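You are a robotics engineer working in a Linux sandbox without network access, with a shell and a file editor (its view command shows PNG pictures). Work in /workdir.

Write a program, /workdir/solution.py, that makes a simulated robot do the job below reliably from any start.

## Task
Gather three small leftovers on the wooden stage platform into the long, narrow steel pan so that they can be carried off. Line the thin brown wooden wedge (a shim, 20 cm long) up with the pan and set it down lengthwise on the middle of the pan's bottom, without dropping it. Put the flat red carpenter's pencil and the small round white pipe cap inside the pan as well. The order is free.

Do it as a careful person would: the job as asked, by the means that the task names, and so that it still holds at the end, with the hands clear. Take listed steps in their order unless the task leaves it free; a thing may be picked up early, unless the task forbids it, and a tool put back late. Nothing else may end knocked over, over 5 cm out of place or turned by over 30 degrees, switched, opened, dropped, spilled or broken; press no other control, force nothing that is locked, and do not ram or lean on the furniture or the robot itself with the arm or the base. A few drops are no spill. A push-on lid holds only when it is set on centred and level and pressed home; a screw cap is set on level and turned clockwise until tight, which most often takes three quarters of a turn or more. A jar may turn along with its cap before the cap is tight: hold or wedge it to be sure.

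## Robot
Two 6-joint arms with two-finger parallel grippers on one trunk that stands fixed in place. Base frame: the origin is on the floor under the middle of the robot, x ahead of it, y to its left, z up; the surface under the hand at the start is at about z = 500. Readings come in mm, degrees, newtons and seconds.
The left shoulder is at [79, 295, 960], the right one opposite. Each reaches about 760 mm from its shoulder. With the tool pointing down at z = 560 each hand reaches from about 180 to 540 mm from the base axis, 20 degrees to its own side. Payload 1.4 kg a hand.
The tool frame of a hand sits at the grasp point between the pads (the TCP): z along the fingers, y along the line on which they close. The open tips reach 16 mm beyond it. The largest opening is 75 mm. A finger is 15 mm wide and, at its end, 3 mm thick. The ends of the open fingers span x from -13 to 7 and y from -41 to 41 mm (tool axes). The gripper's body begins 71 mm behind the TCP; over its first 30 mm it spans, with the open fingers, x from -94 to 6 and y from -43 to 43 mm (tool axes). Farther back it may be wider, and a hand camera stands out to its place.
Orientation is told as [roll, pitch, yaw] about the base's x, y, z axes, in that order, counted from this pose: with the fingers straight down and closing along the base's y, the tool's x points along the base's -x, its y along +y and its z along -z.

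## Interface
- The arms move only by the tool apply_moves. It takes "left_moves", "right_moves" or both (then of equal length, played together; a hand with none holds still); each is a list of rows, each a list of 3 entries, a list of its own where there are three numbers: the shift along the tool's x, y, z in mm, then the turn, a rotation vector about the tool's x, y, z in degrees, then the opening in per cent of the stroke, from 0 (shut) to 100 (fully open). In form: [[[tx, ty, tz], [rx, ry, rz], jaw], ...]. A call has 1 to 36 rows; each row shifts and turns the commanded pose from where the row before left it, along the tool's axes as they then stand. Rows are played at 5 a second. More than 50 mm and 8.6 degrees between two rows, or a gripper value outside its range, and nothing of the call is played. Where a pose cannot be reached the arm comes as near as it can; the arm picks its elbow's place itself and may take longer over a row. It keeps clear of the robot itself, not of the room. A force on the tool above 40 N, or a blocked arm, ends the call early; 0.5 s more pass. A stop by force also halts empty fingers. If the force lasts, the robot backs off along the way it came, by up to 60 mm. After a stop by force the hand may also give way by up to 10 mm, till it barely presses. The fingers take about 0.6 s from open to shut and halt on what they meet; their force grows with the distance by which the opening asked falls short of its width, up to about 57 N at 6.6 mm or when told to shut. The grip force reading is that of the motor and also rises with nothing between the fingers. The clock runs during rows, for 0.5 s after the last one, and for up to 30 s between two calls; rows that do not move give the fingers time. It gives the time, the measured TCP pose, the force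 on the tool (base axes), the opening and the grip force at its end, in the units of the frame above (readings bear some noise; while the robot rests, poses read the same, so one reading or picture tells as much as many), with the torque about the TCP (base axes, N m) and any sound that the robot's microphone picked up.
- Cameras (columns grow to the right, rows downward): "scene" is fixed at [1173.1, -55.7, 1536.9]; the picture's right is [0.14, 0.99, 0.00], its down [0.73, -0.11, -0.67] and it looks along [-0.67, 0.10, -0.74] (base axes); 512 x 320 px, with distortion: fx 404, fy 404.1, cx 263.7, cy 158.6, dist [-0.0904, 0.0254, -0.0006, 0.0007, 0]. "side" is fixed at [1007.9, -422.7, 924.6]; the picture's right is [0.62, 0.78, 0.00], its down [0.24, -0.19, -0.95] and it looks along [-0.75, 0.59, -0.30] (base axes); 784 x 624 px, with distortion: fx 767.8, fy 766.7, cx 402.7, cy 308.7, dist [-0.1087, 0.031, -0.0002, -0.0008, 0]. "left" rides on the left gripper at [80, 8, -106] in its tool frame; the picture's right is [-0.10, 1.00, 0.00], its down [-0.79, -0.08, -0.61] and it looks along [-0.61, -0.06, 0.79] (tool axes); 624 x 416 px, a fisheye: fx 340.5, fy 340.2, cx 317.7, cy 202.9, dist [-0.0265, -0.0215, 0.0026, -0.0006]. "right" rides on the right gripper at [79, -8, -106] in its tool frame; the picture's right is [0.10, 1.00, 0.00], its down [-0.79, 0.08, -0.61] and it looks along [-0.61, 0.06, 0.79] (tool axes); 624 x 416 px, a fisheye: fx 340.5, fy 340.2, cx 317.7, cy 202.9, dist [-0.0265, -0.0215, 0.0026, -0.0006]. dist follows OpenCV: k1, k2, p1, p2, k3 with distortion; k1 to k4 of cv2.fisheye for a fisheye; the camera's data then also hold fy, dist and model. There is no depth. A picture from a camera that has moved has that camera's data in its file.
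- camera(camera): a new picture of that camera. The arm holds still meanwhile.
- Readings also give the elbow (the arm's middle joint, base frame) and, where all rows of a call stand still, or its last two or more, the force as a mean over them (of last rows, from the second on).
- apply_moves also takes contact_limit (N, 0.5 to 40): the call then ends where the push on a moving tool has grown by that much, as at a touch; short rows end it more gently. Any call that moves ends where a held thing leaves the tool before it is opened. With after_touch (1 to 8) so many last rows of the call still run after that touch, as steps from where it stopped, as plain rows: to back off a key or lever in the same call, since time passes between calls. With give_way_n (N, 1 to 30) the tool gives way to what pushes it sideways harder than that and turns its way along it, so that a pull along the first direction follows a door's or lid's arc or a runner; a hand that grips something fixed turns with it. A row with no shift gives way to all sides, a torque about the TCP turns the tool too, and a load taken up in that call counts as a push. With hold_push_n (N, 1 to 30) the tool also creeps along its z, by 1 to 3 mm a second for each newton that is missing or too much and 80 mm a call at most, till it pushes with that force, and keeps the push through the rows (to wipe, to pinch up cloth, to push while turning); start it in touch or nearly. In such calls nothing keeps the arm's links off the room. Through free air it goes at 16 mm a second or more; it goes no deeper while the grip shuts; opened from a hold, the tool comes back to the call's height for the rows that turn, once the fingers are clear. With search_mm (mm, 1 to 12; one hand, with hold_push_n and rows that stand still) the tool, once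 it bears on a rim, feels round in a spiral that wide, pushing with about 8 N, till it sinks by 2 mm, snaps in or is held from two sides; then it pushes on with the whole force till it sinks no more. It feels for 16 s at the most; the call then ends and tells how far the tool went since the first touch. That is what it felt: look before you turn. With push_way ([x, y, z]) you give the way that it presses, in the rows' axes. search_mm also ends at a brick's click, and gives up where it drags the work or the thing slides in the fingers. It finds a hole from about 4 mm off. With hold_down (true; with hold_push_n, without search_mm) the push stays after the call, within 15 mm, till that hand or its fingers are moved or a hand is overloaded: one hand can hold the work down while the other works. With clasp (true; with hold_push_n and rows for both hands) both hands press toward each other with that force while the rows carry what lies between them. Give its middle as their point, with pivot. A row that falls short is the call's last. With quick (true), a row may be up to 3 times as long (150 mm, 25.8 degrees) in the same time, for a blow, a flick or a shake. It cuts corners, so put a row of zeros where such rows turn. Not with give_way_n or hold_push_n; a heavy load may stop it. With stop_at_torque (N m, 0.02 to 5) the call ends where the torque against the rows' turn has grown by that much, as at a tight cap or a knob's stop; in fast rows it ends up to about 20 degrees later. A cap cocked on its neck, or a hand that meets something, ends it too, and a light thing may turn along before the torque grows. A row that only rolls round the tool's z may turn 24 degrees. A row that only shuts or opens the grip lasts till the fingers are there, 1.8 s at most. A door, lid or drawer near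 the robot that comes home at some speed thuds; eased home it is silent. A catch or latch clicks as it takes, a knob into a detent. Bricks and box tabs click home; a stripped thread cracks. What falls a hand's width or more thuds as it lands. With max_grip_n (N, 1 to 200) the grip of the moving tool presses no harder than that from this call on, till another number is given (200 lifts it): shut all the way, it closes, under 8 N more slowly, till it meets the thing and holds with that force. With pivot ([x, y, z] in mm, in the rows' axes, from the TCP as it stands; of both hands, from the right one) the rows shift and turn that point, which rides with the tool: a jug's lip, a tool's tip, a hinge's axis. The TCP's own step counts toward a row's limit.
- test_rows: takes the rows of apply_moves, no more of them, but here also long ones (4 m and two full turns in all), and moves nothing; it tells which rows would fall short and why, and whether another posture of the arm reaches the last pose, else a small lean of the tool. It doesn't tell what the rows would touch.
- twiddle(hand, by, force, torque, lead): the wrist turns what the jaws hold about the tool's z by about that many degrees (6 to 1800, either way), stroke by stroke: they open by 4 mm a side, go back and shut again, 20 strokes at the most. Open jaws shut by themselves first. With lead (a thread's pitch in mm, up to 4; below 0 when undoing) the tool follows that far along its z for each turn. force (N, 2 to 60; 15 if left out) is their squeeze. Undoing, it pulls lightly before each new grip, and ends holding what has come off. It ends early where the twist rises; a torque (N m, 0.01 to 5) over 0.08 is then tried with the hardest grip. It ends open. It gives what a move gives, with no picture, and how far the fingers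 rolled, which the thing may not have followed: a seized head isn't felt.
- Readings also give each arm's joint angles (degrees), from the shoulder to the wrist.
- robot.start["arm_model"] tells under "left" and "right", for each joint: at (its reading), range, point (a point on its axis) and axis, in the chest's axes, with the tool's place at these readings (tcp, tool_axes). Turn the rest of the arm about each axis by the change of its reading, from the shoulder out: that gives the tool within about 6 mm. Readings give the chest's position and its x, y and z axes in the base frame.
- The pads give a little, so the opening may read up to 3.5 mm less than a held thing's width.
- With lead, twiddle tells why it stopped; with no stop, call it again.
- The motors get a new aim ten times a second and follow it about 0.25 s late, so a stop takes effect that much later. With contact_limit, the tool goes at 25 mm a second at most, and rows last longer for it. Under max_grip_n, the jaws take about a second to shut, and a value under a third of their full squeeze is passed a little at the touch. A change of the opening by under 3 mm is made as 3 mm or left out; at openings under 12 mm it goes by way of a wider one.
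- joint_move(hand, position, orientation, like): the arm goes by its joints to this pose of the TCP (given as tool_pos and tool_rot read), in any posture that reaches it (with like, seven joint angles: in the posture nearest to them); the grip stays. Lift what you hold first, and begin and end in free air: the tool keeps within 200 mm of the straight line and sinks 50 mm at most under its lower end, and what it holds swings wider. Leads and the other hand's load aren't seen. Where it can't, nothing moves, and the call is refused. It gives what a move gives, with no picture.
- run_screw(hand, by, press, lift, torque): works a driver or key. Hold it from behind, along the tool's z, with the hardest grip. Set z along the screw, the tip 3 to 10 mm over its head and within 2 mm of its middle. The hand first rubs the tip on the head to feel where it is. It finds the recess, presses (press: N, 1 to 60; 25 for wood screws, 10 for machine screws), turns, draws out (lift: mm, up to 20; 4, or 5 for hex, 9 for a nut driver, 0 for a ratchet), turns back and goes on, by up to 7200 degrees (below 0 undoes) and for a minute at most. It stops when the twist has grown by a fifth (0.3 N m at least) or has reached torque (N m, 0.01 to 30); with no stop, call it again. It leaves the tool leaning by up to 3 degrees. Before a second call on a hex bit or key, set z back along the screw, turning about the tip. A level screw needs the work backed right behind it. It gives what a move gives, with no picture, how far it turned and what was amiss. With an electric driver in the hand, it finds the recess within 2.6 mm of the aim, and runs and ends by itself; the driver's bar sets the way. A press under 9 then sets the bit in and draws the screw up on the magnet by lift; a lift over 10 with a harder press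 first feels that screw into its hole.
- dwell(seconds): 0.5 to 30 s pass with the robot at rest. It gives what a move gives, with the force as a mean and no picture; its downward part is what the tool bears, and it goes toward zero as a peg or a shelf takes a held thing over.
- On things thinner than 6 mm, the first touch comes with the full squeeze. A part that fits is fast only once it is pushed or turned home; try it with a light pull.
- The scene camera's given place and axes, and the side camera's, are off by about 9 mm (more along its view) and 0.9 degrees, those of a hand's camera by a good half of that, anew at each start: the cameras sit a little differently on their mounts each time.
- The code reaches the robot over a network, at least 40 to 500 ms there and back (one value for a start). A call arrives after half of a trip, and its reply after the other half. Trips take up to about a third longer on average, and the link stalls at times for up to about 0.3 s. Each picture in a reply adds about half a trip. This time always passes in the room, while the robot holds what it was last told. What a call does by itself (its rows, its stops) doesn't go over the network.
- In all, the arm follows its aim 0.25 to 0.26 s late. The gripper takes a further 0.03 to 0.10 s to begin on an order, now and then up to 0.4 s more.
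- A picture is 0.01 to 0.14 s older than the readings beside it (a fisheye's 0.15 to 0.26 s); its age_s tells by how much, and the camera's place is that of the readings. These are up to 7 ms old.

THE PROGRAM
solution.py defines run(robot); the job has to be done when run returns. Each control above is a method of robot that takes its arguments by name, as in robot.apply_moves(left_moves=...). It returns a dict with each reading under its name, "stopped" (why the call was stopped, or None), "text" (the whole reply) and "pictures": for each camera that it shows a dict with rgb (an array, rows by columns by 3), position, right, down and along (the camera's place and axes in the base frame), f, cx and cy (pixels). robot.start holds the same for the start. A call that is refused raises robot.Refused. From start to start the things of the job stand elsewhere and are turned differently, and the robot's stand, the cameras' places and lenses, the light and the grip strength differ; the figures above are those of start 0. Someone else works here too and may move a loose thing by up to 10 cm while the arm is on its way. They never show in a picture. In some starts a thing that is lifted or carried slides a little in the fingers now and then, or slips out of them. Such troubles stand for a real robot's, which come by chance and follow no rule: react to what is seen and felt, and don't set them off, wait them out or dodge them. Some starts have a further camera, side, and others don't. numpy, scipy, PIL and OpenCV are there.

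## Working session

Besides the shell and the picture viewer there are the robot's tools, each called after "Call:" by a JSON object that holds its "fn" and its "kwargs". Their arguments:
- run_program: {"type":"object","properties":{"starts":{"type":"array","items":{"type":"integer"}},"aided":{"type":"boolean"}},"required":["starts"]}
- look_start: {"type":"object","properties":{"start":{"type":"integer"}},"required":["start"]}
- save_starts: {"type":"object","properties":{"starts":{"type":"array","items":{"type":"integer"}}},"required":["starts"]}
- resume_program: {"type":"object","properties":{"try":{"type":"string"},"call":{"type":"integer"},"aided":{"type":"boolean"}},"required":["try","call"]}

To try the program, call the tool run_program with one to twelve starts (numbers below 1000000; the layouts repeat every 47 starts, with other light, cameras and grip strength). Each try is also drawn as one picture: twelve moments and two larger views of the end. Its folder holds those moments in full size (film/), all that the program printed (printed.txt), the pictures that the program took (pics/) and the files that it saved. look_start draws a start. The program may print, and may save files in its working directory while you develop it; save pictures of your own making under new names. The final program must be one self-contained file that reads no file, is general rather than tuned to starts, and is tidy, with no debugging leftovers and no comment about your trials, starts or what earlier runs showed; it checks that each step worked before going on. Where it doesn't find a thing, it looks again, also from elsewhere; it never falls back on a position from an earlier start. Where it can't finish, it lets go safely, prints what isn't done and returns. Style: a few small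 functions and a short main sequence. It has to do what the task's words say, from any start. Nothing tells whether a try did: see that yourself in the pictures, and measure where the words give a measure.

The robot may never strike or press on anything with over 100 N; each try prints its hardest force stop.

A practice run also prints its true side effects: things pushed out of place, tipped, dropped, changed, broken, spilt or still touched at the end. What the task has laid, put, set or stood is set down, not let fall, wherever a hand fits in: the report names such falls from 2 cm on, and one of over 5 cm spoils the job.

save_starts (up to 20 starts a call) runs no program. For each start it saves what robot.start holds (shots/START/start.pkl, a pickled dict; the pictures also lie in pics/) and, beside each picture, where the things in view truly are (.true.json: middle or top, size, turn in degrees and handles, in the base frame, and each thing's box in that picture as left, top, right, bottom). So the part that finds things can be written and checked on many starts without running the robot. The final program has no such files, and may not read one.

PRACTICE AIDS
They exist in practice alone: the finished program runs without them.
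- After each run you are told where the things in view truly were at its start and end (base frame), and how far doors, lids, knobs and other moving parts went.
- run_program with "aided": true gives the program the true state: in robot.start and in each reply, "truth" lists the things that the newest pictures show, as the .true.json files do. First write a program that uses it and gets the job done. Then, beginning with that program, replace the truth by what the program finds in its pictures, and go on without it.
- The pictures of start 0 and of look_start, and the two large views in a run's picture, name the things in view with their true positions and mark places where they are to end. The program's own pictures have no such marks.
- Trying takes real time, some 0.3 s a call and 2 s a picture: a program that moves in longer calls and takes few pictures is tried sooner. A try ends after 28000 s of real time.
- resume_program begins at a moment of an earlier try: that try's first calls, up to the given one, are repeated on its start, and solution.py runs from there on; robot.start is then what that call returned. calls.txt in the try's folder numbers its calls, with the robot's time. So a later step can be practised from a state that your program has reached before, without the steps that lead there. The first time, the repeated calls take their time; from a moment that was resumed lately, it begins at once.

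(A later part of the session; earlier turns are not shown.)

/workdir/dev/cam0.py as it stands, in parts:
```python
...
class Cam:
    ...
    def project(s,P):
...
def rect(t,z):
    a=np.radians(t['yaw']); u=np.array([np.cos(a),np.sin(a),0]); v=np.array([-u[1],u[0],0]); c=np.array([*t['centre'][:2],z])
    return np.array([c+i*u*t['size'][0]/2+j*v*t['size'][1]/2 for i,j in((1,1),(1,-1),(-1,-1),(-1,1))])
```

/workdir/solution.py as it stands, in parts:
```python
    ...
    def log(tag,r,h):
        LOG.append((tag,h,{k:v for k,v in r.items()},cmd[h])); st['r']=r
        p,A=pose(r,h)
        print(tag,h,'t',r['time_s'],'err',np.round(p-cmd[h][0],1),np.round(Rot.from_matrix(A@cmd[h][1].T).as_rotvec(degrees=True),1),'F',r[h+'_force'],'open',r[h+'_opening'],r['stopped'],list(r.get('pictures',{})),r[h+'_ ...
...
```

View /tmp/m.png

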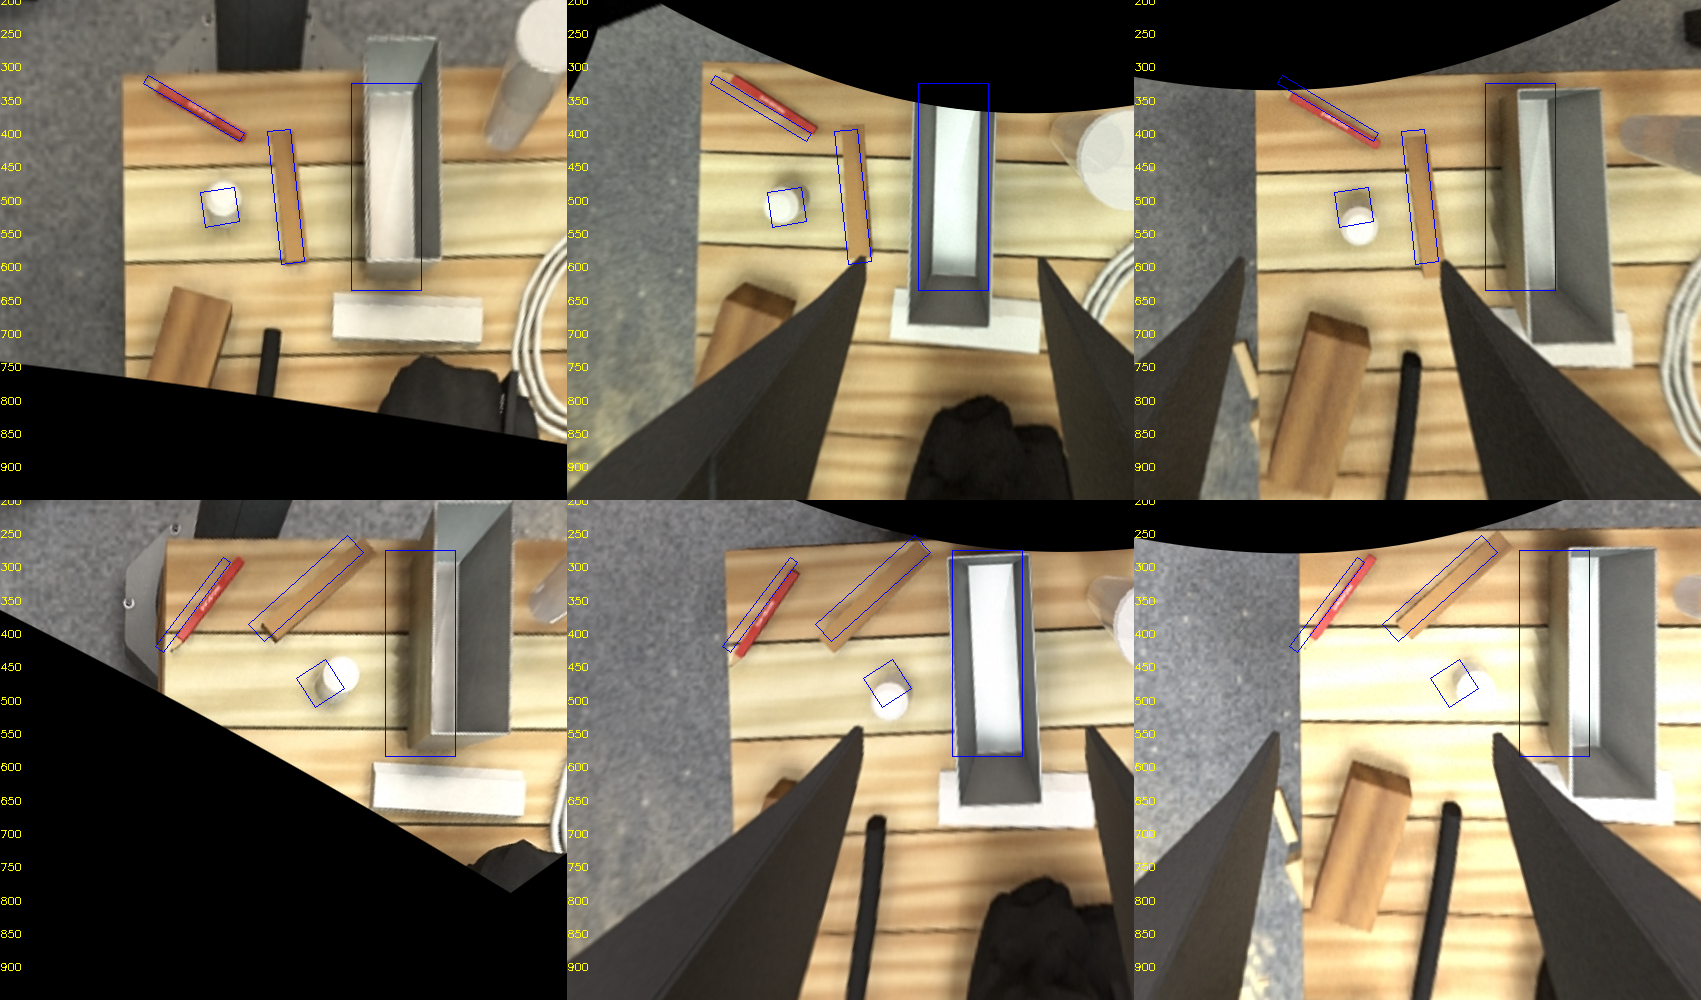

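```bash
cd /workdir; cat > dev/a2.py <<'E'
import sys; sys.path[:0]=['dev','.']
from cam0 import *; from tab import truth
from scipy.optimize import least_squares
from scipy import ndimage as ni
np.set_printoptions(precision=2,suppress=True,linewidth=200)
R0=np.diag([-1.,1,-1])
def fk(m,q):
    T=np.eye(4)
    for a,p,d in zip(m['axis'],m['point'],np.array(q)-m['at']):
        a=np.array(a,float)
        if not a.any(): continue
        R=Rot.from_rotvec(a/np.linalg.norm(a)*np.radians(d)).as_matrix(); S=np.eye(4); S[:3,:3]=R; S[:3,3]=p-R@p; T=T@S
    E=np.eye(4); E[:3,:3]=np.array(m['tool_axes']).T; E[:3,3]=m['tcp']; T=T@E; T[2,3]+=960; return T
def pose(r,h):
    T=np.eye(4); T[:3,3]=r[h+'_tool_pos']; T[:3,:3]=Rot.from_euler('xyz',r[h+'_tool_rot'],degrees=True).as_matrix()@R0; return T
def seams(c):
    xs=np.arange(200,1200,1.); ys=np.arange(-400,700,2.)
    X,Y=np.meshgrid(xs,ys,indexing='ij'); P=np.stack([X,Y,np.full_like(X,500)],-1); uv=c.project(P).astype(np.float32)
    o=cv2.remap(c.rgb.astype(np.float32),uv[...,0],uv[...,1],cv2.INTER_LINEAR); o=cv2.blur(o,(3,1))[:,::4]; P=P[:,::4]
    I=ni.gaussian_filter1d(o[...,1],1,axis=0); wood=((o[...,0]-o[...,2])>0.08*o[...,0])&(o[...,0]>70)
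    d=np.linalg.norm(P-c.p,axis=-1); w=np.clip(np.round(2.5+2.5*d*d/(c.p[2]-500)/c.f[0]),4,25).astype(int)
    i,j=np.indices(I.shape); a=np.clip(i-w,0,len(xs)-1); b=np.clip(i+w,0,len(xs)-1)
    r=np.minimum(I[a,j],I[b,j])/(I+1)
    ok=(r>1.12)&wood[a,j]&wood[b,j]&(I<=ni.minimum_filter1d(I,9,axis=0))&(w<25)
    i,j=np.nonzero(ok[1:-1]); i+=1
    off=0.5*(I[i-1,j]-I[i+1,j])/(I[i-1,j]-2*I[i,j]+I[i+1,j]+1e-6)
    Q=P[i,j]+np.c_[off,0*off,0*off]; v=(Q-c.p)@c.R; return v/np.linalg.norm(v,axis=1)[:,None],Q
def fit(c,x0,pitch,free=False):
    p0,Rr=c.p.copy(),c.R.copy(); z=np.zeros(6)
    for sc in(12,5,2,1):
        v,Q=seams(c); k=np.round((Q[:,0]-x0)/pitch); 
        def res(z):
            R=Rot.from_rotvec(z[3:],degrees=True).as_matrix()@Rr; p=p0+z[:3]; w=v@R.T
            dx=x0+k*pitch-p[0]; dz=500-p[2]; e=(w[:,0]*dz-w[:,2]*dx)/np.hypot(dx,dz)*c.f[0]
            return e
        def f(z):
            e=res(z); return np.r_[np.sign(e)*np.sqrt(np.log1p((e/sc)**2)),z[:3]/30,z[3:]/6]
        z=least_squares(f,z).x; c.p=p0+z[:3]; c.R=Rot.from_rotvec(z[3:],degrees=True).as_matrix()@Rr
    e=res(z); inl=abs(e)<1.5
    return z,inl.sum(),len(e),np.sqrt(np.mean(e[inl]**2)),np.unique(k[inl],return_counts=True),Q,inl
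if __name__=='__main__':
  st,LOG=pickle.load(open('runs/004_start0/log.pkl','rb')); m=st['arm_model']['right']; last=st; ims=[]
  for tag,h,r,cmd in LOG:
    if 'right_tool_pos' in r: last=r
    if tag=='cam right':
        c=Cam(r['pictures']['right']); Tr=pose(last,'right'); Tf=fk(m,last['right_joint angles'])
        z,n,N,rms,ks,Q,inl=fit(c,300,143)
        print(Tr[:3,3],last['right_tool_rot'],'fk',(Tf-Tr)[:3,3],'| d',z,n,N,round(rms,2),dict(zip(ks[0].astype(int).tolist(),ks[1].tolist())))
        o=c.rgb.copy()
        for u,ii in zip(c.project(Q),inl): cv2.circle(o,tuple(np.int32(u)),1,(0,255,0) if ii else (0,0,255),-1)
        ims.append(o)
  cv2.imwrite('/tmp/m.png',np.vstack([np.hstack([ims[i] for i in g]) for g in((0,5,6),(7,14,16))])[...,::-1])
E
time python3 dev/a2.py
```

```text
[383.7 -87.4 765.7] [0.8, -0.5, 0.3] fk [ 0.02  0.25 -0.05] | d [ 7.47 -0.    3.42 -0.24  2.5  -1.31] 213 418 0.31 {0: 7, 1: 50, 2: 63, 3: 30, 4: 42, 5: 21}
[382.6 -87.5 764.3] [0.5, -0.3, 0.4] fk [ 0.23 -0.31  0.02] | d [ 6.94  0.    2.69 -0.2   2.34 -1.31] 165 351 0.26 {0: 6, 1: 49, 2: 52, 3: 20, 4: 32, 5: 6}
[382.6 -87.4 764.3] [0.5, -0.3, 0.1] fk [ 0.09 -0.01  0.06] | d [ 6.32 -0.    2.18 -0.33  2.21 -1.33] 175 378 0.35 {0: 9, 1: 49, 2: 59, 3: 25, 4: 27, 5: 6}
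[330.6 -90.1 759. ] [-0.2, 0.8, 0.3] fk [ 0.1  -0.04  0.03] | d [ -2.65   0.   -31.83  -0.16  -1.16  -1.11] 121 302 0.28 {0: 22, 1: 43, 2: 50, 4: 6}
[379.2 -88.6 664.5] [0.2, 0.2, 0.1] fk [ 0.04  0.05 -0.08] | d [ 6.15  0.    5.23 -0.15  2.69 -0.98] 113 218 0.34 {0: 18, 1: 41, 2: 33, 3: 16, 4: 5}
[379.6 -87.7 584.3] [0.2, 0.2, 0.1] fk [0.48 0.49 0.26] | d [ 7.02 -0.    6.49 -0.61  2.92 -1.36] 74 146 0.37 {0: 11, 1: 36, 2: 21, 3: 5, 4: 1}
[382.2 -90.2 580.7] [0.0, -0.1, 59.3] fk [-0.3  -0.18 -0.27] | d [ -1.01   0.   -24.83   1.43  -1.57  -0.6 ] 77 148 0.54 {0: 18, 1: 30, 2: 19, 4: 10}
[374.2 -91.1 574.7] [-0.8, 0.0, -59.4] fk [ 0.2  -0.23  0.13] | d [13.58 -0.   -0.78 -0.94  2.72 -1.17] 69 126 0.25 {1: 26, 2: 23, 3: 12, 4: 7, 5: 1}
[384.5 -89.4 584.1] [0.2, -0.2, -0.5] fk [ 0.31 -0.33  0.07] | d [11.2   0.   32.38 -0.8   6.58 -1.8 ] 72 138 0.45 {1: 37, 2: 22, 3: 10, 4: 3}
[386.3 -88.6 583.5] [0.2, -0.2, -0.5] fk [ 0.16 -0.27 -0.07] | d [11.96 -0.   32.82 -0.27  6.74 -1.41] 73 154 0.44 {1: 38, 2: 22, 3: 8, 4: 5}
[387.9 -88.6 583.5] [0.2, -0.1, -0.4] fk [-0.   -0.39  0.15] | d [10.74  0.   28.74 -0.45  6.14 -1.48] 73 160 0.41 {1: 39, 2: 24, 3: 3, 4: 7}
[389.6 -86.5 584.5] [0.2, -0.2, -0.3] fk [ 0.02 -0.66 -0.48] | d [21.17 -0.   63.4  -0.99 11.4  -1.83] 85 179 0.44 {0: 1, 1: 43, 2: 24, 3: 4, 4: 13}
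[388.6 -84.4 584.1] [0.2, -0.2, 0.0] fk [0.49 0.1  0.39] | d [10.99 -0.   25.45 -0.77  5.69 -1.75] 72 165 0.42 {1: 39, 2: 23, 3: 4, 4: 6}
[ 444.1 -129.8  615.4] [-0.3, -29.1, 19.9] fk [0.45 0.43 0.32] | d [  6.23   0.   -43.29   0.5   -3.55  -0.28] 73 142 0.31 {1: 31, 2: 33, 3: 2, 4: 7}
[ 562.8 -128.1  626. ] [-0.1, -40.9, 19.8] fk [-0.24  0.35 -0.25] | d [  72.62    0.   -113.86   -2.15  -14.32   -3.19] 39 85 0.54 {2: 16, 3: 16, 4: 7}
[ 432.1 -151.   583.1] [0.0, -0.5, 0.6] fk [-0.21 -0.07 -0.05] | d [  2.9   -0.   -16.    -3.33  -1.02  -3.19] 62 148 0.51 {1: 36, 2: 11, 3: 8, 4: 5, 5: 2}
[ 429.1 -151.9  543. ] [-0.2, 0.2, 0.5] fk [-0.31 -0.44 -0.18] | d [  7.03  -0.   -24.9    0.39  -2.51  -1.34] 61 126 0.25 {1: 28, 2: 24, 3: 2, 4: 7}
real	0m4.436s
user	0m3.849s
sys	0m0.959s
```

View /tmp/m.png

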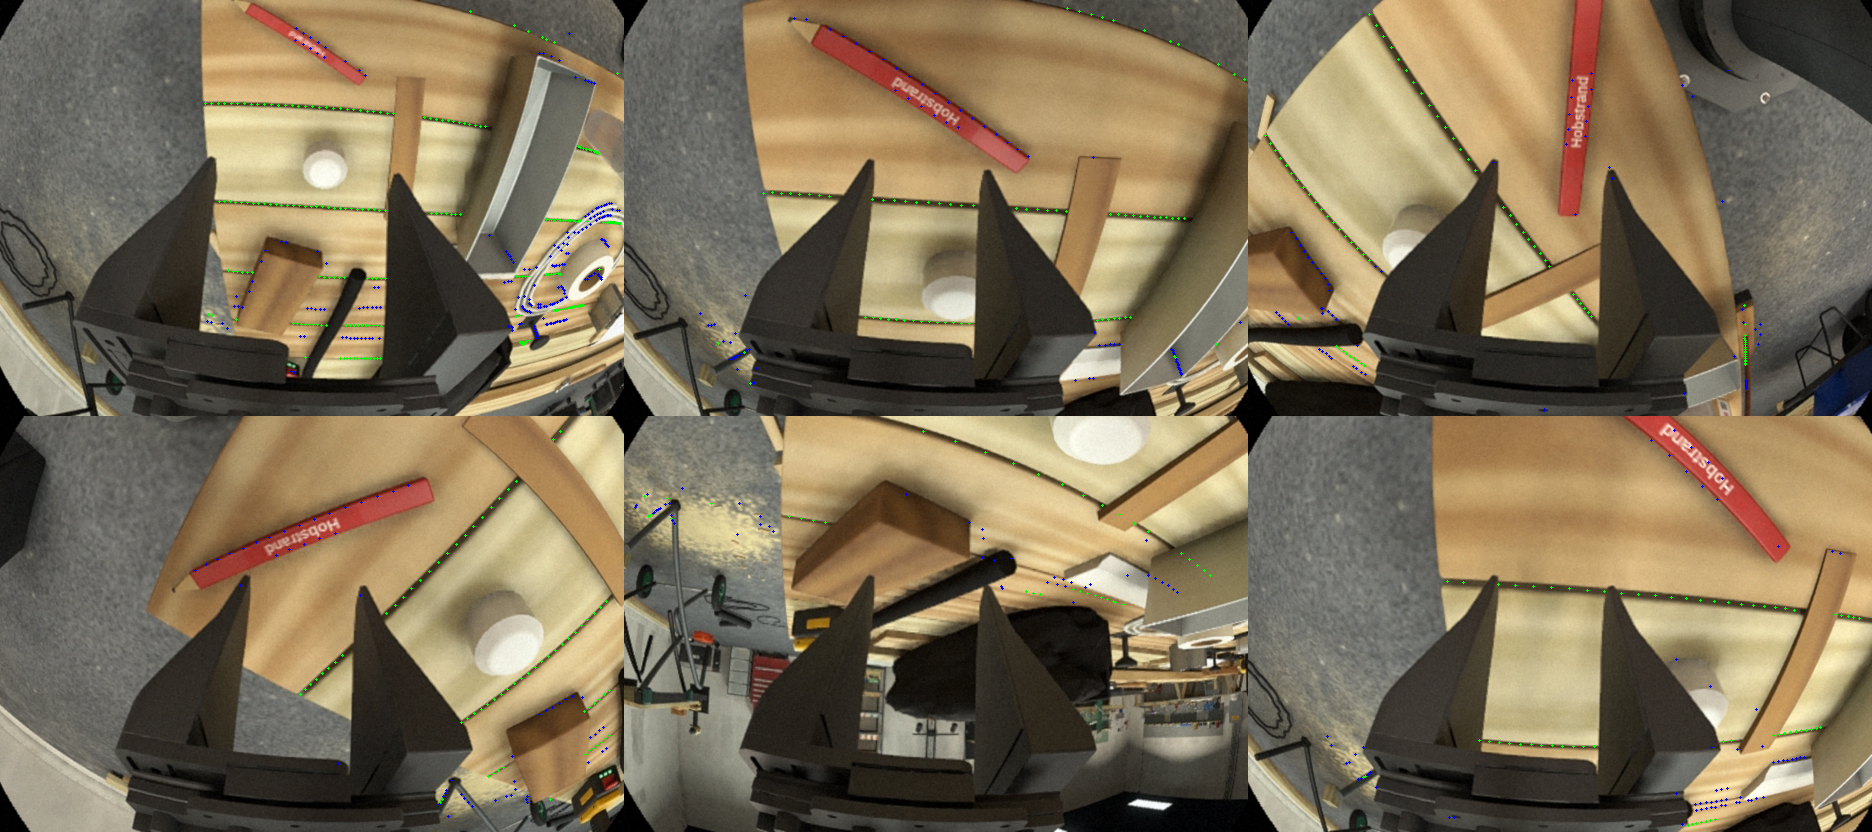

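```bash
cd /workdir; cat > dev/tp.py <<'E'
import sys; sys.path[:0]=['dev','.']
from a2 import *
import itertools
def corners(t,aabb):
    P=np.vstack([rect(t,z) for z in t['foot_top_z']])
    if aabb:
        if 'cap' in t['name'] or 'cup' in t['name'] or 'roll' in t['name']:
            if aabb==2: P=np.vstack([rect(dict(t,yaw=0),z) for z in t['foot_top_z']])
        P=np.array(list(itertools.product(*zip(P.min(0),P.max(0)))))
    return P
def truepose(c,things,aabb=2,verbose=False):
    H,W=c.rgb.shape[:2]; p0,Rr=c.p.copy(),c.R.copy(); things=[t for t in things if 'box' in t and 'size' in t and 'foot_top_z' in t]
    B=np.array([t['box'] for t in things],float); ok=(B>1)&(B<[W-2,H-2,W-2,H-2]); C=[corners(t,aabb) for t in things]
    def res(z):
        c.p=p0+z[:3]; c.R=Rot.from_rotvec(z[3:],degrees=True).as_matrix()@Rr
        return np.array([np.r_[u.min(0),u.max(0)] for u in map(c.project,C)])-B
    z=least_squares(lambda z:np.r_[res(z)[ok],z[:3]/30,z[3:]/6],np.zeros(6),loss='soft_l1').x; e=res(z)
    if verbose:
        for t,a,o in zip(things,e,ok): print('   ',t['name'],np.where(o,a,np.nan))
    return z,np.median(abs(e[ok])),ok.sum()
if __name__=='__main__':
  for s in(0,1):
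    d=pickle.load(open(f'shots/{s}/start.pkl','rb'))
    for aabb in(0,1,2):
        print(s,aabb,truepose(Cam(d['pictures']['right']),json.load(open(f'shots/{s}/pics/000_right.true.json'))['things'],aabb,verbose=aabb==1))
E
python3 dev/tp.py
```

```text
0 0 (array([  9.9 ,  -8.84, -18.35,   1.24,   1.95,  -0.81]), np.float64(2.1456503121046353), np.int64(25))
    cedar shim [-2.85 -1.2   8.9   1.69]
    carpenter pencil [0.27  nan 1.76 0.88]
    mud pan [ 9.87 -2.48 -8.03  0.24]
    pipe cap [-1.03  0.16  5.98  8.64]
    drink cup lid [ -1.08 -12.46    nan   9.96]
    iced drink cup [ -3.23 -23.59    nan  14.91]
    baseboard offcut [-14.39  -0.46  18.03  -2.11]
0 1 (array([-6.01, 43.74, -4.41, -4.44,  1.16, -4.94]), np.float64(2.850952269201059), np.int64(25))
0 2 (array([ 2.66, 40.75,  9.64, -4.09,  2.41, -3.61]), np.float64(1.1012786587744472), np.int64(25))
1 0 (array([-10.94,   9.83, -11.7 ,   0.97,   1.14,  -3.71]), np.float64(3.234642452961168), np.int64(23))
    cedar shim [2.62 0.23 1.34 0.17]
    carpenter pencil [0.   0.33 5.5  0.53]
    mud pan [-2.92 -8.03 -2.97 -0.31]
    pipe cap [-3.61 -6.26 10.43  6.44]
    drink cup lid [-13.32  -7.1     nan   8.27]
    iced drink cup [-12.41 -15.58  20.8   13.45]
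1 1 (array([-4.59, 23.83,  3.19, -0.43,  2.28, -4.43]), np.float64(5.498972801283742), np.int64(23))
1 2 (array([ 2.97, 30.5 ,  8.36, -0.94,  3.16, -4.53]), np.float64(1.7300491591161062), np.int64(23))
```

```bash
cd /workdir; cat > dev/crop.py <<'E'
import sys
from PIL import Image
# crop.py ncols size file:x0,y0,x1,y1 ...
n=int(sys.argv[1]); W=int(sys.argv[2]); ims=[]
for a in sys.argv[3:]:
    f,b=a.split(':'); im=Image.open(f).convert('RGB').crop(tuple(map(int,b.split(',')))); s=W/max(im.size); ims.append(im.resize((int(im.width*s),int(im.height*s)),Image.BICUBIC))
h=max(i.height for i in ims); M=Image.new('RGB',(W*n,h*((len(ims)+n-1)//n)))
for i,im in enumerate(ims): M.paste(im,(W*(i%n),h*(i//n)))
M.save('/tmp/m.png'); print(M.size)
E
P=runs/004_start0/pics; python3 dev/crop.py 3 480 shots/1/pics/000_side.png:555,425,655,505 shots/1/pics/000_side.png:440,370,640,480 $P/023_right.png:440,170,580,290 $P/042_side.png:150,200,470,480 $P/004_right.png:440,40,610,290 shots/14/pics/000_left.png:0,0,380,260
```

```text
(1440, 960)
```

View /tmp/m.png

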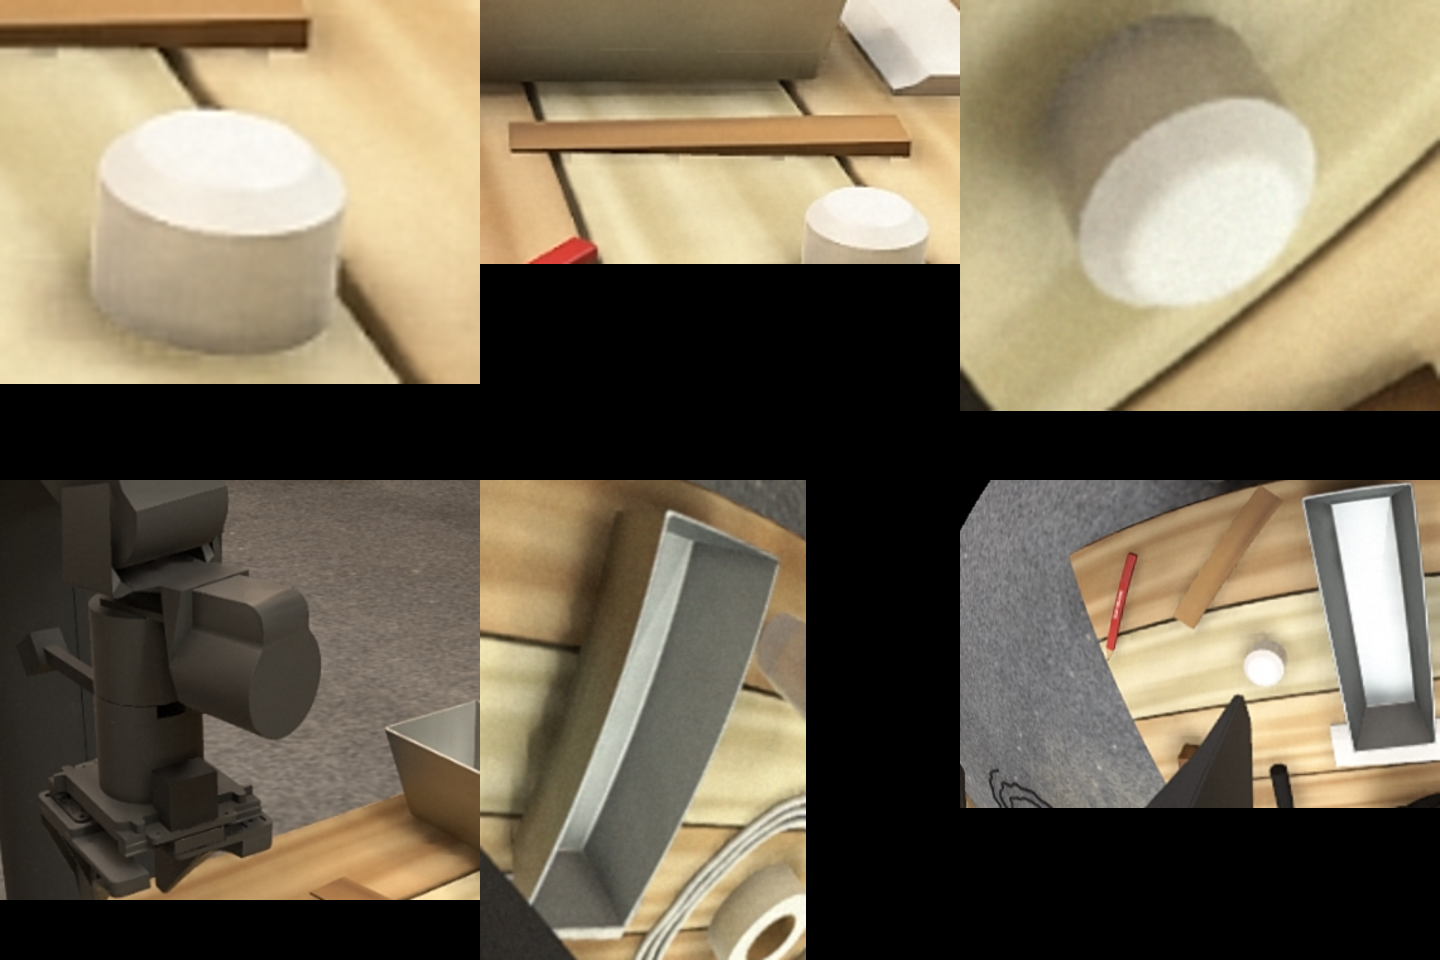

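```bash
cd /workdir; cat > dev/a3.py <<'E'
import sys; sys.path[:0]=['dev','.']
from a2 import *
def rays(c,uv):
    m=(np.array(uv,float)-c.c)/c.f; rd=np.linalg.norm(m,axis=-1); t=rd.copy(); k=c.k
    for _ in range(20): t2=t*t; t=rd/(1+t2*(k[0]+t2*(k[1]+t2*(k[2]+t2*k[3]))))
    return np.c_[m/rd[:,None]*np.sin(t)[:,None],np.cos(t)]@c.R.T
def toolcam(pic,r,h):
    c=Cam(pic); T=pose(r,h); c.p=T[:3,:3].T@(c.p-T[:3,3]); c.R=T[:3,:3].T@c.R; return c
if __name__=='__main__':
  # mean of dark masks over starts, drawn on the planes x=7 (back face) and y=+-37.5 (pad face)
  acc={}
  for s in range(52):
    d=pickle.load(open(f'shots/{s}/start.pkl','rb'))
    for h in('left','right'):
        c=toolcam(d['pictures'][h],d,h)
        if s<3: print(h,c.p,c.R[:,2],c.f,c.c,c.k)
        g=c.rgb.max(-1).astype(np.float32); g=(g<75).astype(np.float32)
        Z,U=np.meshgrid(np.arange(30,-90,-.25),np.arange(-100,100,.25),indexing='ij')
        for key,P in(('back',np.stack([0*U+7,U,Z],-1)),('padL',np.stack([U*.6-40,0*U-37.5,Z],-1)),('padR',np.stack([U*.6-40,0*U+37.5,Z],-1))):
            uv=c.project(P).astype(np.float32); acc[key]=acc.get(key,0)+cv2.remap(g,uv[...,0],uv[...,1],cv2.INTER_LINEAR)/104
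  out=[]
  for key,a in acc.items():
    o=cv2.cvtColor(np.uint8(255-255*np.clip(a,0,1)),cv2.COLOR_GRAY2BGR); o[abs(a-.5)<.04]=(0,0,255)
    for z in range(20,-90,-20): cv2.line(o,(0,(30-z)*4),(800,(30-z)*4),(255,160,0)); cv2.putText(o,str(z),(0,(30-z)*4),0,.4,(255,0,0))
    for u in range(-80,100,20):
        px=int((u+100)*4) if key=='back' else int(((u+40)/.6+100)*4)
        cv2.line(o,(px,0),(px,480),(255,160,0)); cv2.putText(o,str(u),(px,12),0,.4,(255,0,0))
    out.append(o)
  cv2.imwrite('/tmp/m.png',np.hstack(out[:2]))
E
python3 dev/a3.py
```

```text
left [  79.85    7.72 -106.68] [-0.61 -0.06  0.79] [340.5 340.2] [317.7 202.9] [-0.03 -0.02  0.   -0.  ]
right [  80.05   -8.55 -106.48] [-0.61  0.06  0.79] [340.5 340.2] [317.7 202.9] [-0.03 -0.02  0.   -0.  ]
left [  79.57    7.78 -106.58] [-0.61 -0.06  0.79] [340.5 340.2] [317.7 202.9] [-0.03 -0.02  0.   -0.  ]
right [  80.35   -6.92 -106.03] [-0.61  0.06  0.79] [340.5 340.2] [317.7 202.9] [-0.03 -0.02  0.   -0.  ]
left [  79.43    7.96 -106.64] [-0.61 -0.06  0.79] [340.5 340.2] [317.7 202.9] [-0.03 -0.02  0.   -0.  ]
right [  79.31   -8.47 -106.22] [-0.61  0.06  0.79] [340.5 340.2] [317.7 202.9] [-0.03 -0.02  0.   -0.  ]
```

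View /tmp/m.png

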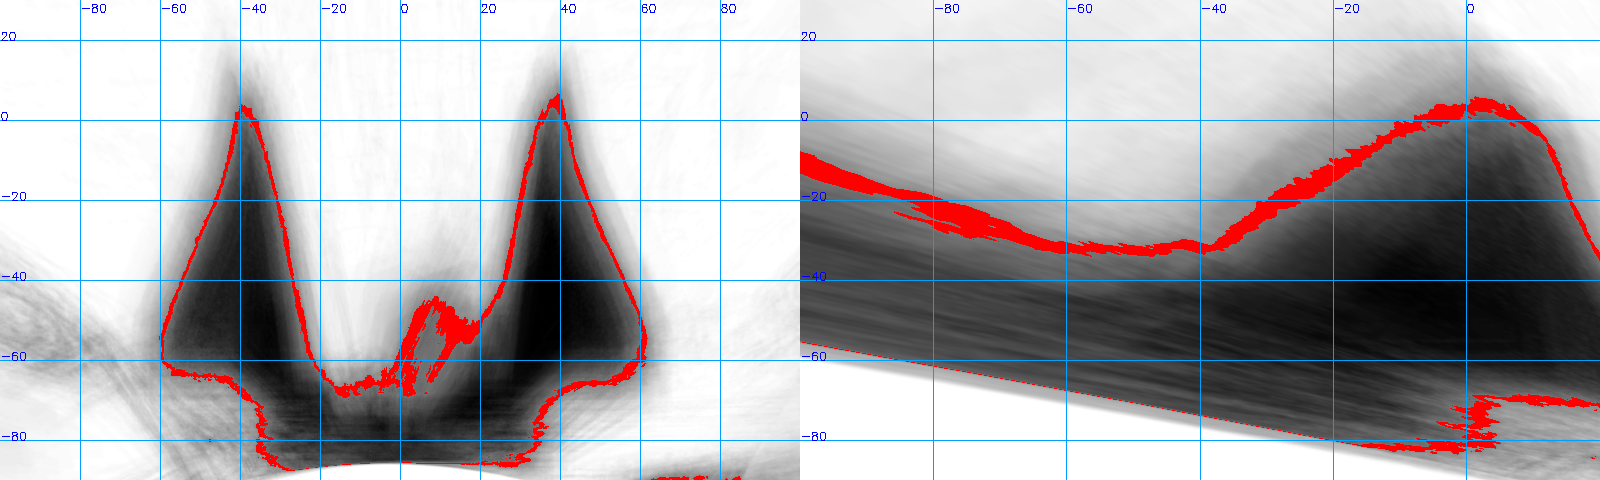

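```bash
cd /workdir; cat > dev/a4.py <<'E'
import sys; sys.path[:0]=['dev','.']
from a3 import *
st,LOG=pickle.load(open('runs/004_start0/log.pkl','rb')); last=st; G={}
for tag,h,r,cmd in LOG:
    if 'right_tool_pos' in r: last=r
    if tag=='cam right':
        c=toolcam(r['pictures']['right'],last,'right'); G.setdefault(last['right_opening'],[]).append(c); print(c.p,end=' ')
print()
def edges(img,row,x0,x1):
    g=img[row,x0:x1].astype(float); d=np.diff(g); out=[]
    dark=g<(g.min()+np.percentile(g,90))/2
    for i in np.nonzero(dark[1:]!=dark[:-1])[0]:
        th=(g.min()+np.percentile(g,90))/2; out.append(round(x0+i+(th-g[i])/(g[i+1]-g[i]),1))
    return out
ims=[]
for op,cs in G.items():
    im=np.max([c.rgb for c in cs],0); ims.append(cv2.resize(im[140:360,60:540],None,fx=1.6,fy=1.6,interpolation=cv2.INTER_CUBIC))
    print('opening',op)
    for row in list(range(158,182,3))+list(range(190,330,20)): print('  ',row,edges(im[...,0],row,100,520)[:8])
cv2.imwrite('/tmp/m.png',np.vstack([np.hstack(ims[:2]),np.hstack(ims[2:4])])[...,::-1])
E
python3 dev/a4.py
```

```text
[  80.33   -8.09 -106.23] [  80.21   -8.01 -106.  ] [  80.36   -8.23 -106.  ] [  80.43   -8.36 -106.26] [  79.78   -7.99 -105.75] [  80.59   -7.89 -106.65] [  80.59   -6.56 -105.94] [  79.6    -8.78 -106.09] [  80.16   -8.33 -106.11] [  80.16   -8.23 -106.11] [  80.36   -8.39 -105.97] [  80.38   -8.55 -106.01] [  80.53   -8.23 -106.21] [  80.54   -8.   -106.59] [  80.     -7.96 -106.86] [  80.56   -7.55 -106.11] [  80.54   -8.27 -105.99] 
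opening 75.0
   158 [np.float64(214.6), np.float64(470.2), np.float64(507.2)]
   161 [np.float64(215.3), np.float64(468.7), np.float64(506.3)]
   164 [np.float64(215.7), np.float64(466.4), np.float64(505.1)]
   167 [np.float64(215.7), np.float64(388.9), np.float64(389.3), np.float64(465.6), np.float64(503.9)]
   170 [np.float64(215.7), np.float64(465.0), np.float64(502.7)]
   173 [np.float64(216.1), np.float64(396.0), np.float64(399.1), np.float64(464.0), np.float64(501.5)]
   176 [np.float64(216.4), np.float64(392.7), np.float64(401.7), np.float64(463.9), np.float64(500.3), np.float64(517.9)]
   179 [np.float64(216.3), np.float64(387.8), np.float64(388.2), np.float64(391.7), np.float64(403.5), np.float64(463.6), np.float64(499.1), np.float64(516.8)]
   190 [np.float64(214.9), np.float64(387.0), np.float64(410.8), np.float64(461.9), np.float64(495.0), np.float64(512.3)]
   210 [np.float64(105.5), np.float64(114.5), np.float64(115.2), np.float64(151.5), np.float64(153.5), np.float64(212.7), np.float64(353.9), np.float64(385.5)]
   230 [np.float64(102.2), np.float64(109.6), np.float64(130.6), np.float64(134.5), np.float64(215.2), np.float64(386.5), np.float64(439.4), np.float64(452.1)]
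   250 [np.float64(100.3), np.float64(104.7), np.float64(106.1), np.float64(113.2), np.float64(210.3), np.float64(259.3), np.float64(319.3), np.float64(386.2)]
   270 [np.float64(205.6), np.float64(212.2), np.float64(216.8), np.float64(253.0), np.float64(256.7), np.float64(350.4), np.float64(363.1), np.float64(386.1)]
   290 [np.float64(202.8), np.float64(245.2), np.float64(248.2), np.float64(340.7), np.float64(359.6), np.float64(385.7), np.float64(490.2)]
   310 [np.float64(200.8), np.float64(238.9), np.float64(239.5), np.float64(332.4), np.float64(349.3), np.float64(385.2), np.float64(505.2)]
opening 38.1
   158 [np.float64(207.1), np.float64(472.0), np.float64(509.1)]
   161 [np.float64(207.2), np.float64(251.4), np.float64(258.1), np.float64(472.3), np.float64(507.7)]
   164 [np.float64(207.5), np.float64(249.4), np.float64(258.4), np.float64(469.2), np.float64(506.7)]
   167 [np.float64(207.6), np.float64(247.2), np.float64(258.3), np.float64(390.8), np.float64(391.1), np.float64(467.5), np.float64(505.7)]
   170 [np.float64(208.0), np.float64(245.3), np.float64(258.3), np.float64(350.3), np.float64(358.1), np.float64(466.0), np.float64(504.5)]
   173 [np.float64(208.3), np.float64(243.4), np.float64(258.2), np.float64(350.0), np.float64(359.6), np.float64(465.4), np.float64(503.3)]
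   176 [np.float64(208.5), np.float64(241.4), np.float64(258.1), np.float64(349.4), np.float64(361.0), np.float64(389.0), np.float64(389.1), np.float64(464.9)]
   179 [np.float64(208.3), np.float64(239.5), np.float64(258.1), np.float64(348.9), np.float64(362.4), np.float64(464.5), np.float64(501.1), np.float64(518.5)]
   190 [np.float64(137.9), np.float64(139.0), np.float64(209.9), np.float64(232.5), np.float64(257.0), np.float64(347.3), np.float64(367.7), np.float64(463.0)]
   210 [np.float64(104.5), np.float64(115.8), np.float64(116.3), np.float64(150.9), np.float64(154.4), np.float64(212.2), np.float64(215.7), np.float64(255.0)]
   230 [np.float64(102.9), np.float64(110.0), np.float64(132.3), np.float64(134.9), np.float64(253.3), np.float64(344.4), np.float64(392.5), np.float64(451.7)]
   250 [np.float64(173.6), np.float64(251.3), np.float64(260.6), np.float64(316.1), np.float64(344.3), np.float64(408.1), np.float64(474.4)]
   270 [np.float64(105.8), np.float64(107.7), np.float64(113.1), np.float64(115.4), np.float64(151.6), np.float64(249.8), np.float64(252.4), np.float64(257.9)]
   290 [np.float64(142.7), np.float64(249.1), np.float64(342.2), np.float64(439.6)]
   310 [np.float64(135.6), np.float64(243.4), np.float64(333.1), np.float64(481.6)]
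opening 0.0
   158 [np.float64(207.4), np.float64(391.8), np.float64(392.2), np.float64(472.2), np.float64(509.4)]
   161 [np.float64(207.7), np.float64(471.5), np.float64(508.3)]
   164 [np.float64(207.9), np.float64(300.6), np.float64(307.9), np.float64(390.8), np.float64(391.2), np.float64(468.4), np.float64(507.2)]
   167 [np.float64(208.2), np.float64(299.0), np.float64(309.9), np.float64(390.6), np.float64(391.2), np.float64(466.8), np.float64(506.0)]
   170 [np.float64(208.5), np.float64(297.7), np.float64(310.7), np.float64(390.8), np.float64(391.0), np.float64(466.0), np.float64(504.8)]
   173 [np.float64(208.6), np.float64(296.6), np.float64(311.5), np.float64(465.4), np.float64(503.6)]
   176 [np.float64(208.7), np.float64(295.3), np.float64(312.2), np.float64(465.6), np.float64(502.4)]
   179 [np.float64(209.0), np.float64(294.1), np.float64(313.3), np.float64(464.8), np.float64(501.3), np.float64(518.9)]
   190 [np.float64(138.6), np.float64(139.2), np.float64(210.9), np.float64(289.7), np.float64(316.7), np.float64(387.8), np.float64(388.4), np.float64(463.2)]
   210 [np.float64(100.1), np.float64(101.4), np.float64(104.4), np.float64(153.3), np.float64(154.2), np.float64(212.9), np.float64(279.3), np.float64(352.9)]
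   230 [np.float64(101.9), np.float64(111.6), np.float64(113.8), np.float64(118.1), np.float64(123.6), np.float64(127.9), np.float64(130.1), np.float64(140.2)]
   250 [np.float64(188.7), np.float64(192.5), np.float64(193.5), np.float64(198.8), np.float64(202.7), np.float64(205.0), np.float64(205.0), np.float64(211.2)]
   270 [np.float64(106.2), np.float64(109.1), np.float64(116.7), np.float64(117.3), np.float64(152.9), np.float64(154.5), np.float64(168.9), np.float64(171.2)]
   290 [np.float64(215.1), np.float64(374.4)]
   310 [np.float64(139.2), np.float64(147.2), np.float64(207.9), np.float64(292.8), np.float64(293.3), np.float64(387.2), np.float64(439.0), np.float64(482.8)]
opening 45.3
   158 [np.float64(115.9), np.float64(116.1), np.float64(135.2), np.float64(243.3), np.float64(247.6), np.float64(394.6), np.float64(396.4), np.float64(404.4)]
   161 [np.float64(241.9), np.float64(249.8)]
   164 [np.float64(239.8), np.float64(249.8)]
   167 [np.float64(237.7), np.float64(249.8)]
   170 [np.float64(235.7), np.float64(249.7), np.float64(361.4), np.float64(365.4)]
   173 [np.float64(233.8), np.float64(249.8), np.float64(359.4), np.float64(367.4)]
   176 [np.float64(231.7), np.float64(249.8), np.float64(358.1), np.float64(369.4)]
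   179 [np.float64(229.6), np.float64(249.8), np.float64(357.6), np.float64(370.7)]
   190 [np.float64(222.2), np.float64(249.2), np.float64(355.3), np.float64(376.7)]
   210 [np.float64(204.6), np.float64(246.6), np.float64(353.9), np.float64(386.9)]
   230 [np.float64(183.5), np.float64(244.8), np.float64(353.2), np.float64(402.5)]
   250 [np.float64(108.3), np.float64(113.4), np.float64(163.4), np.float64(242.3), np.float64(352.2), np.float64(418.3)]
   270 [np.float64(129.6), np.float64(130.9), np.float64(131.1), np.float64(133.4), np.float64(143.7), np.float64(239.1), np.float64(351.9), np.float64(434.2)]
   290 [np.float64(131.1), np.float64(237.2), np.float64(351.3), np.float64(449.8)]
   310 [np.float64(123.3), np.float64(235.1), np.float64(350.9), np.float64(464.8)]
```

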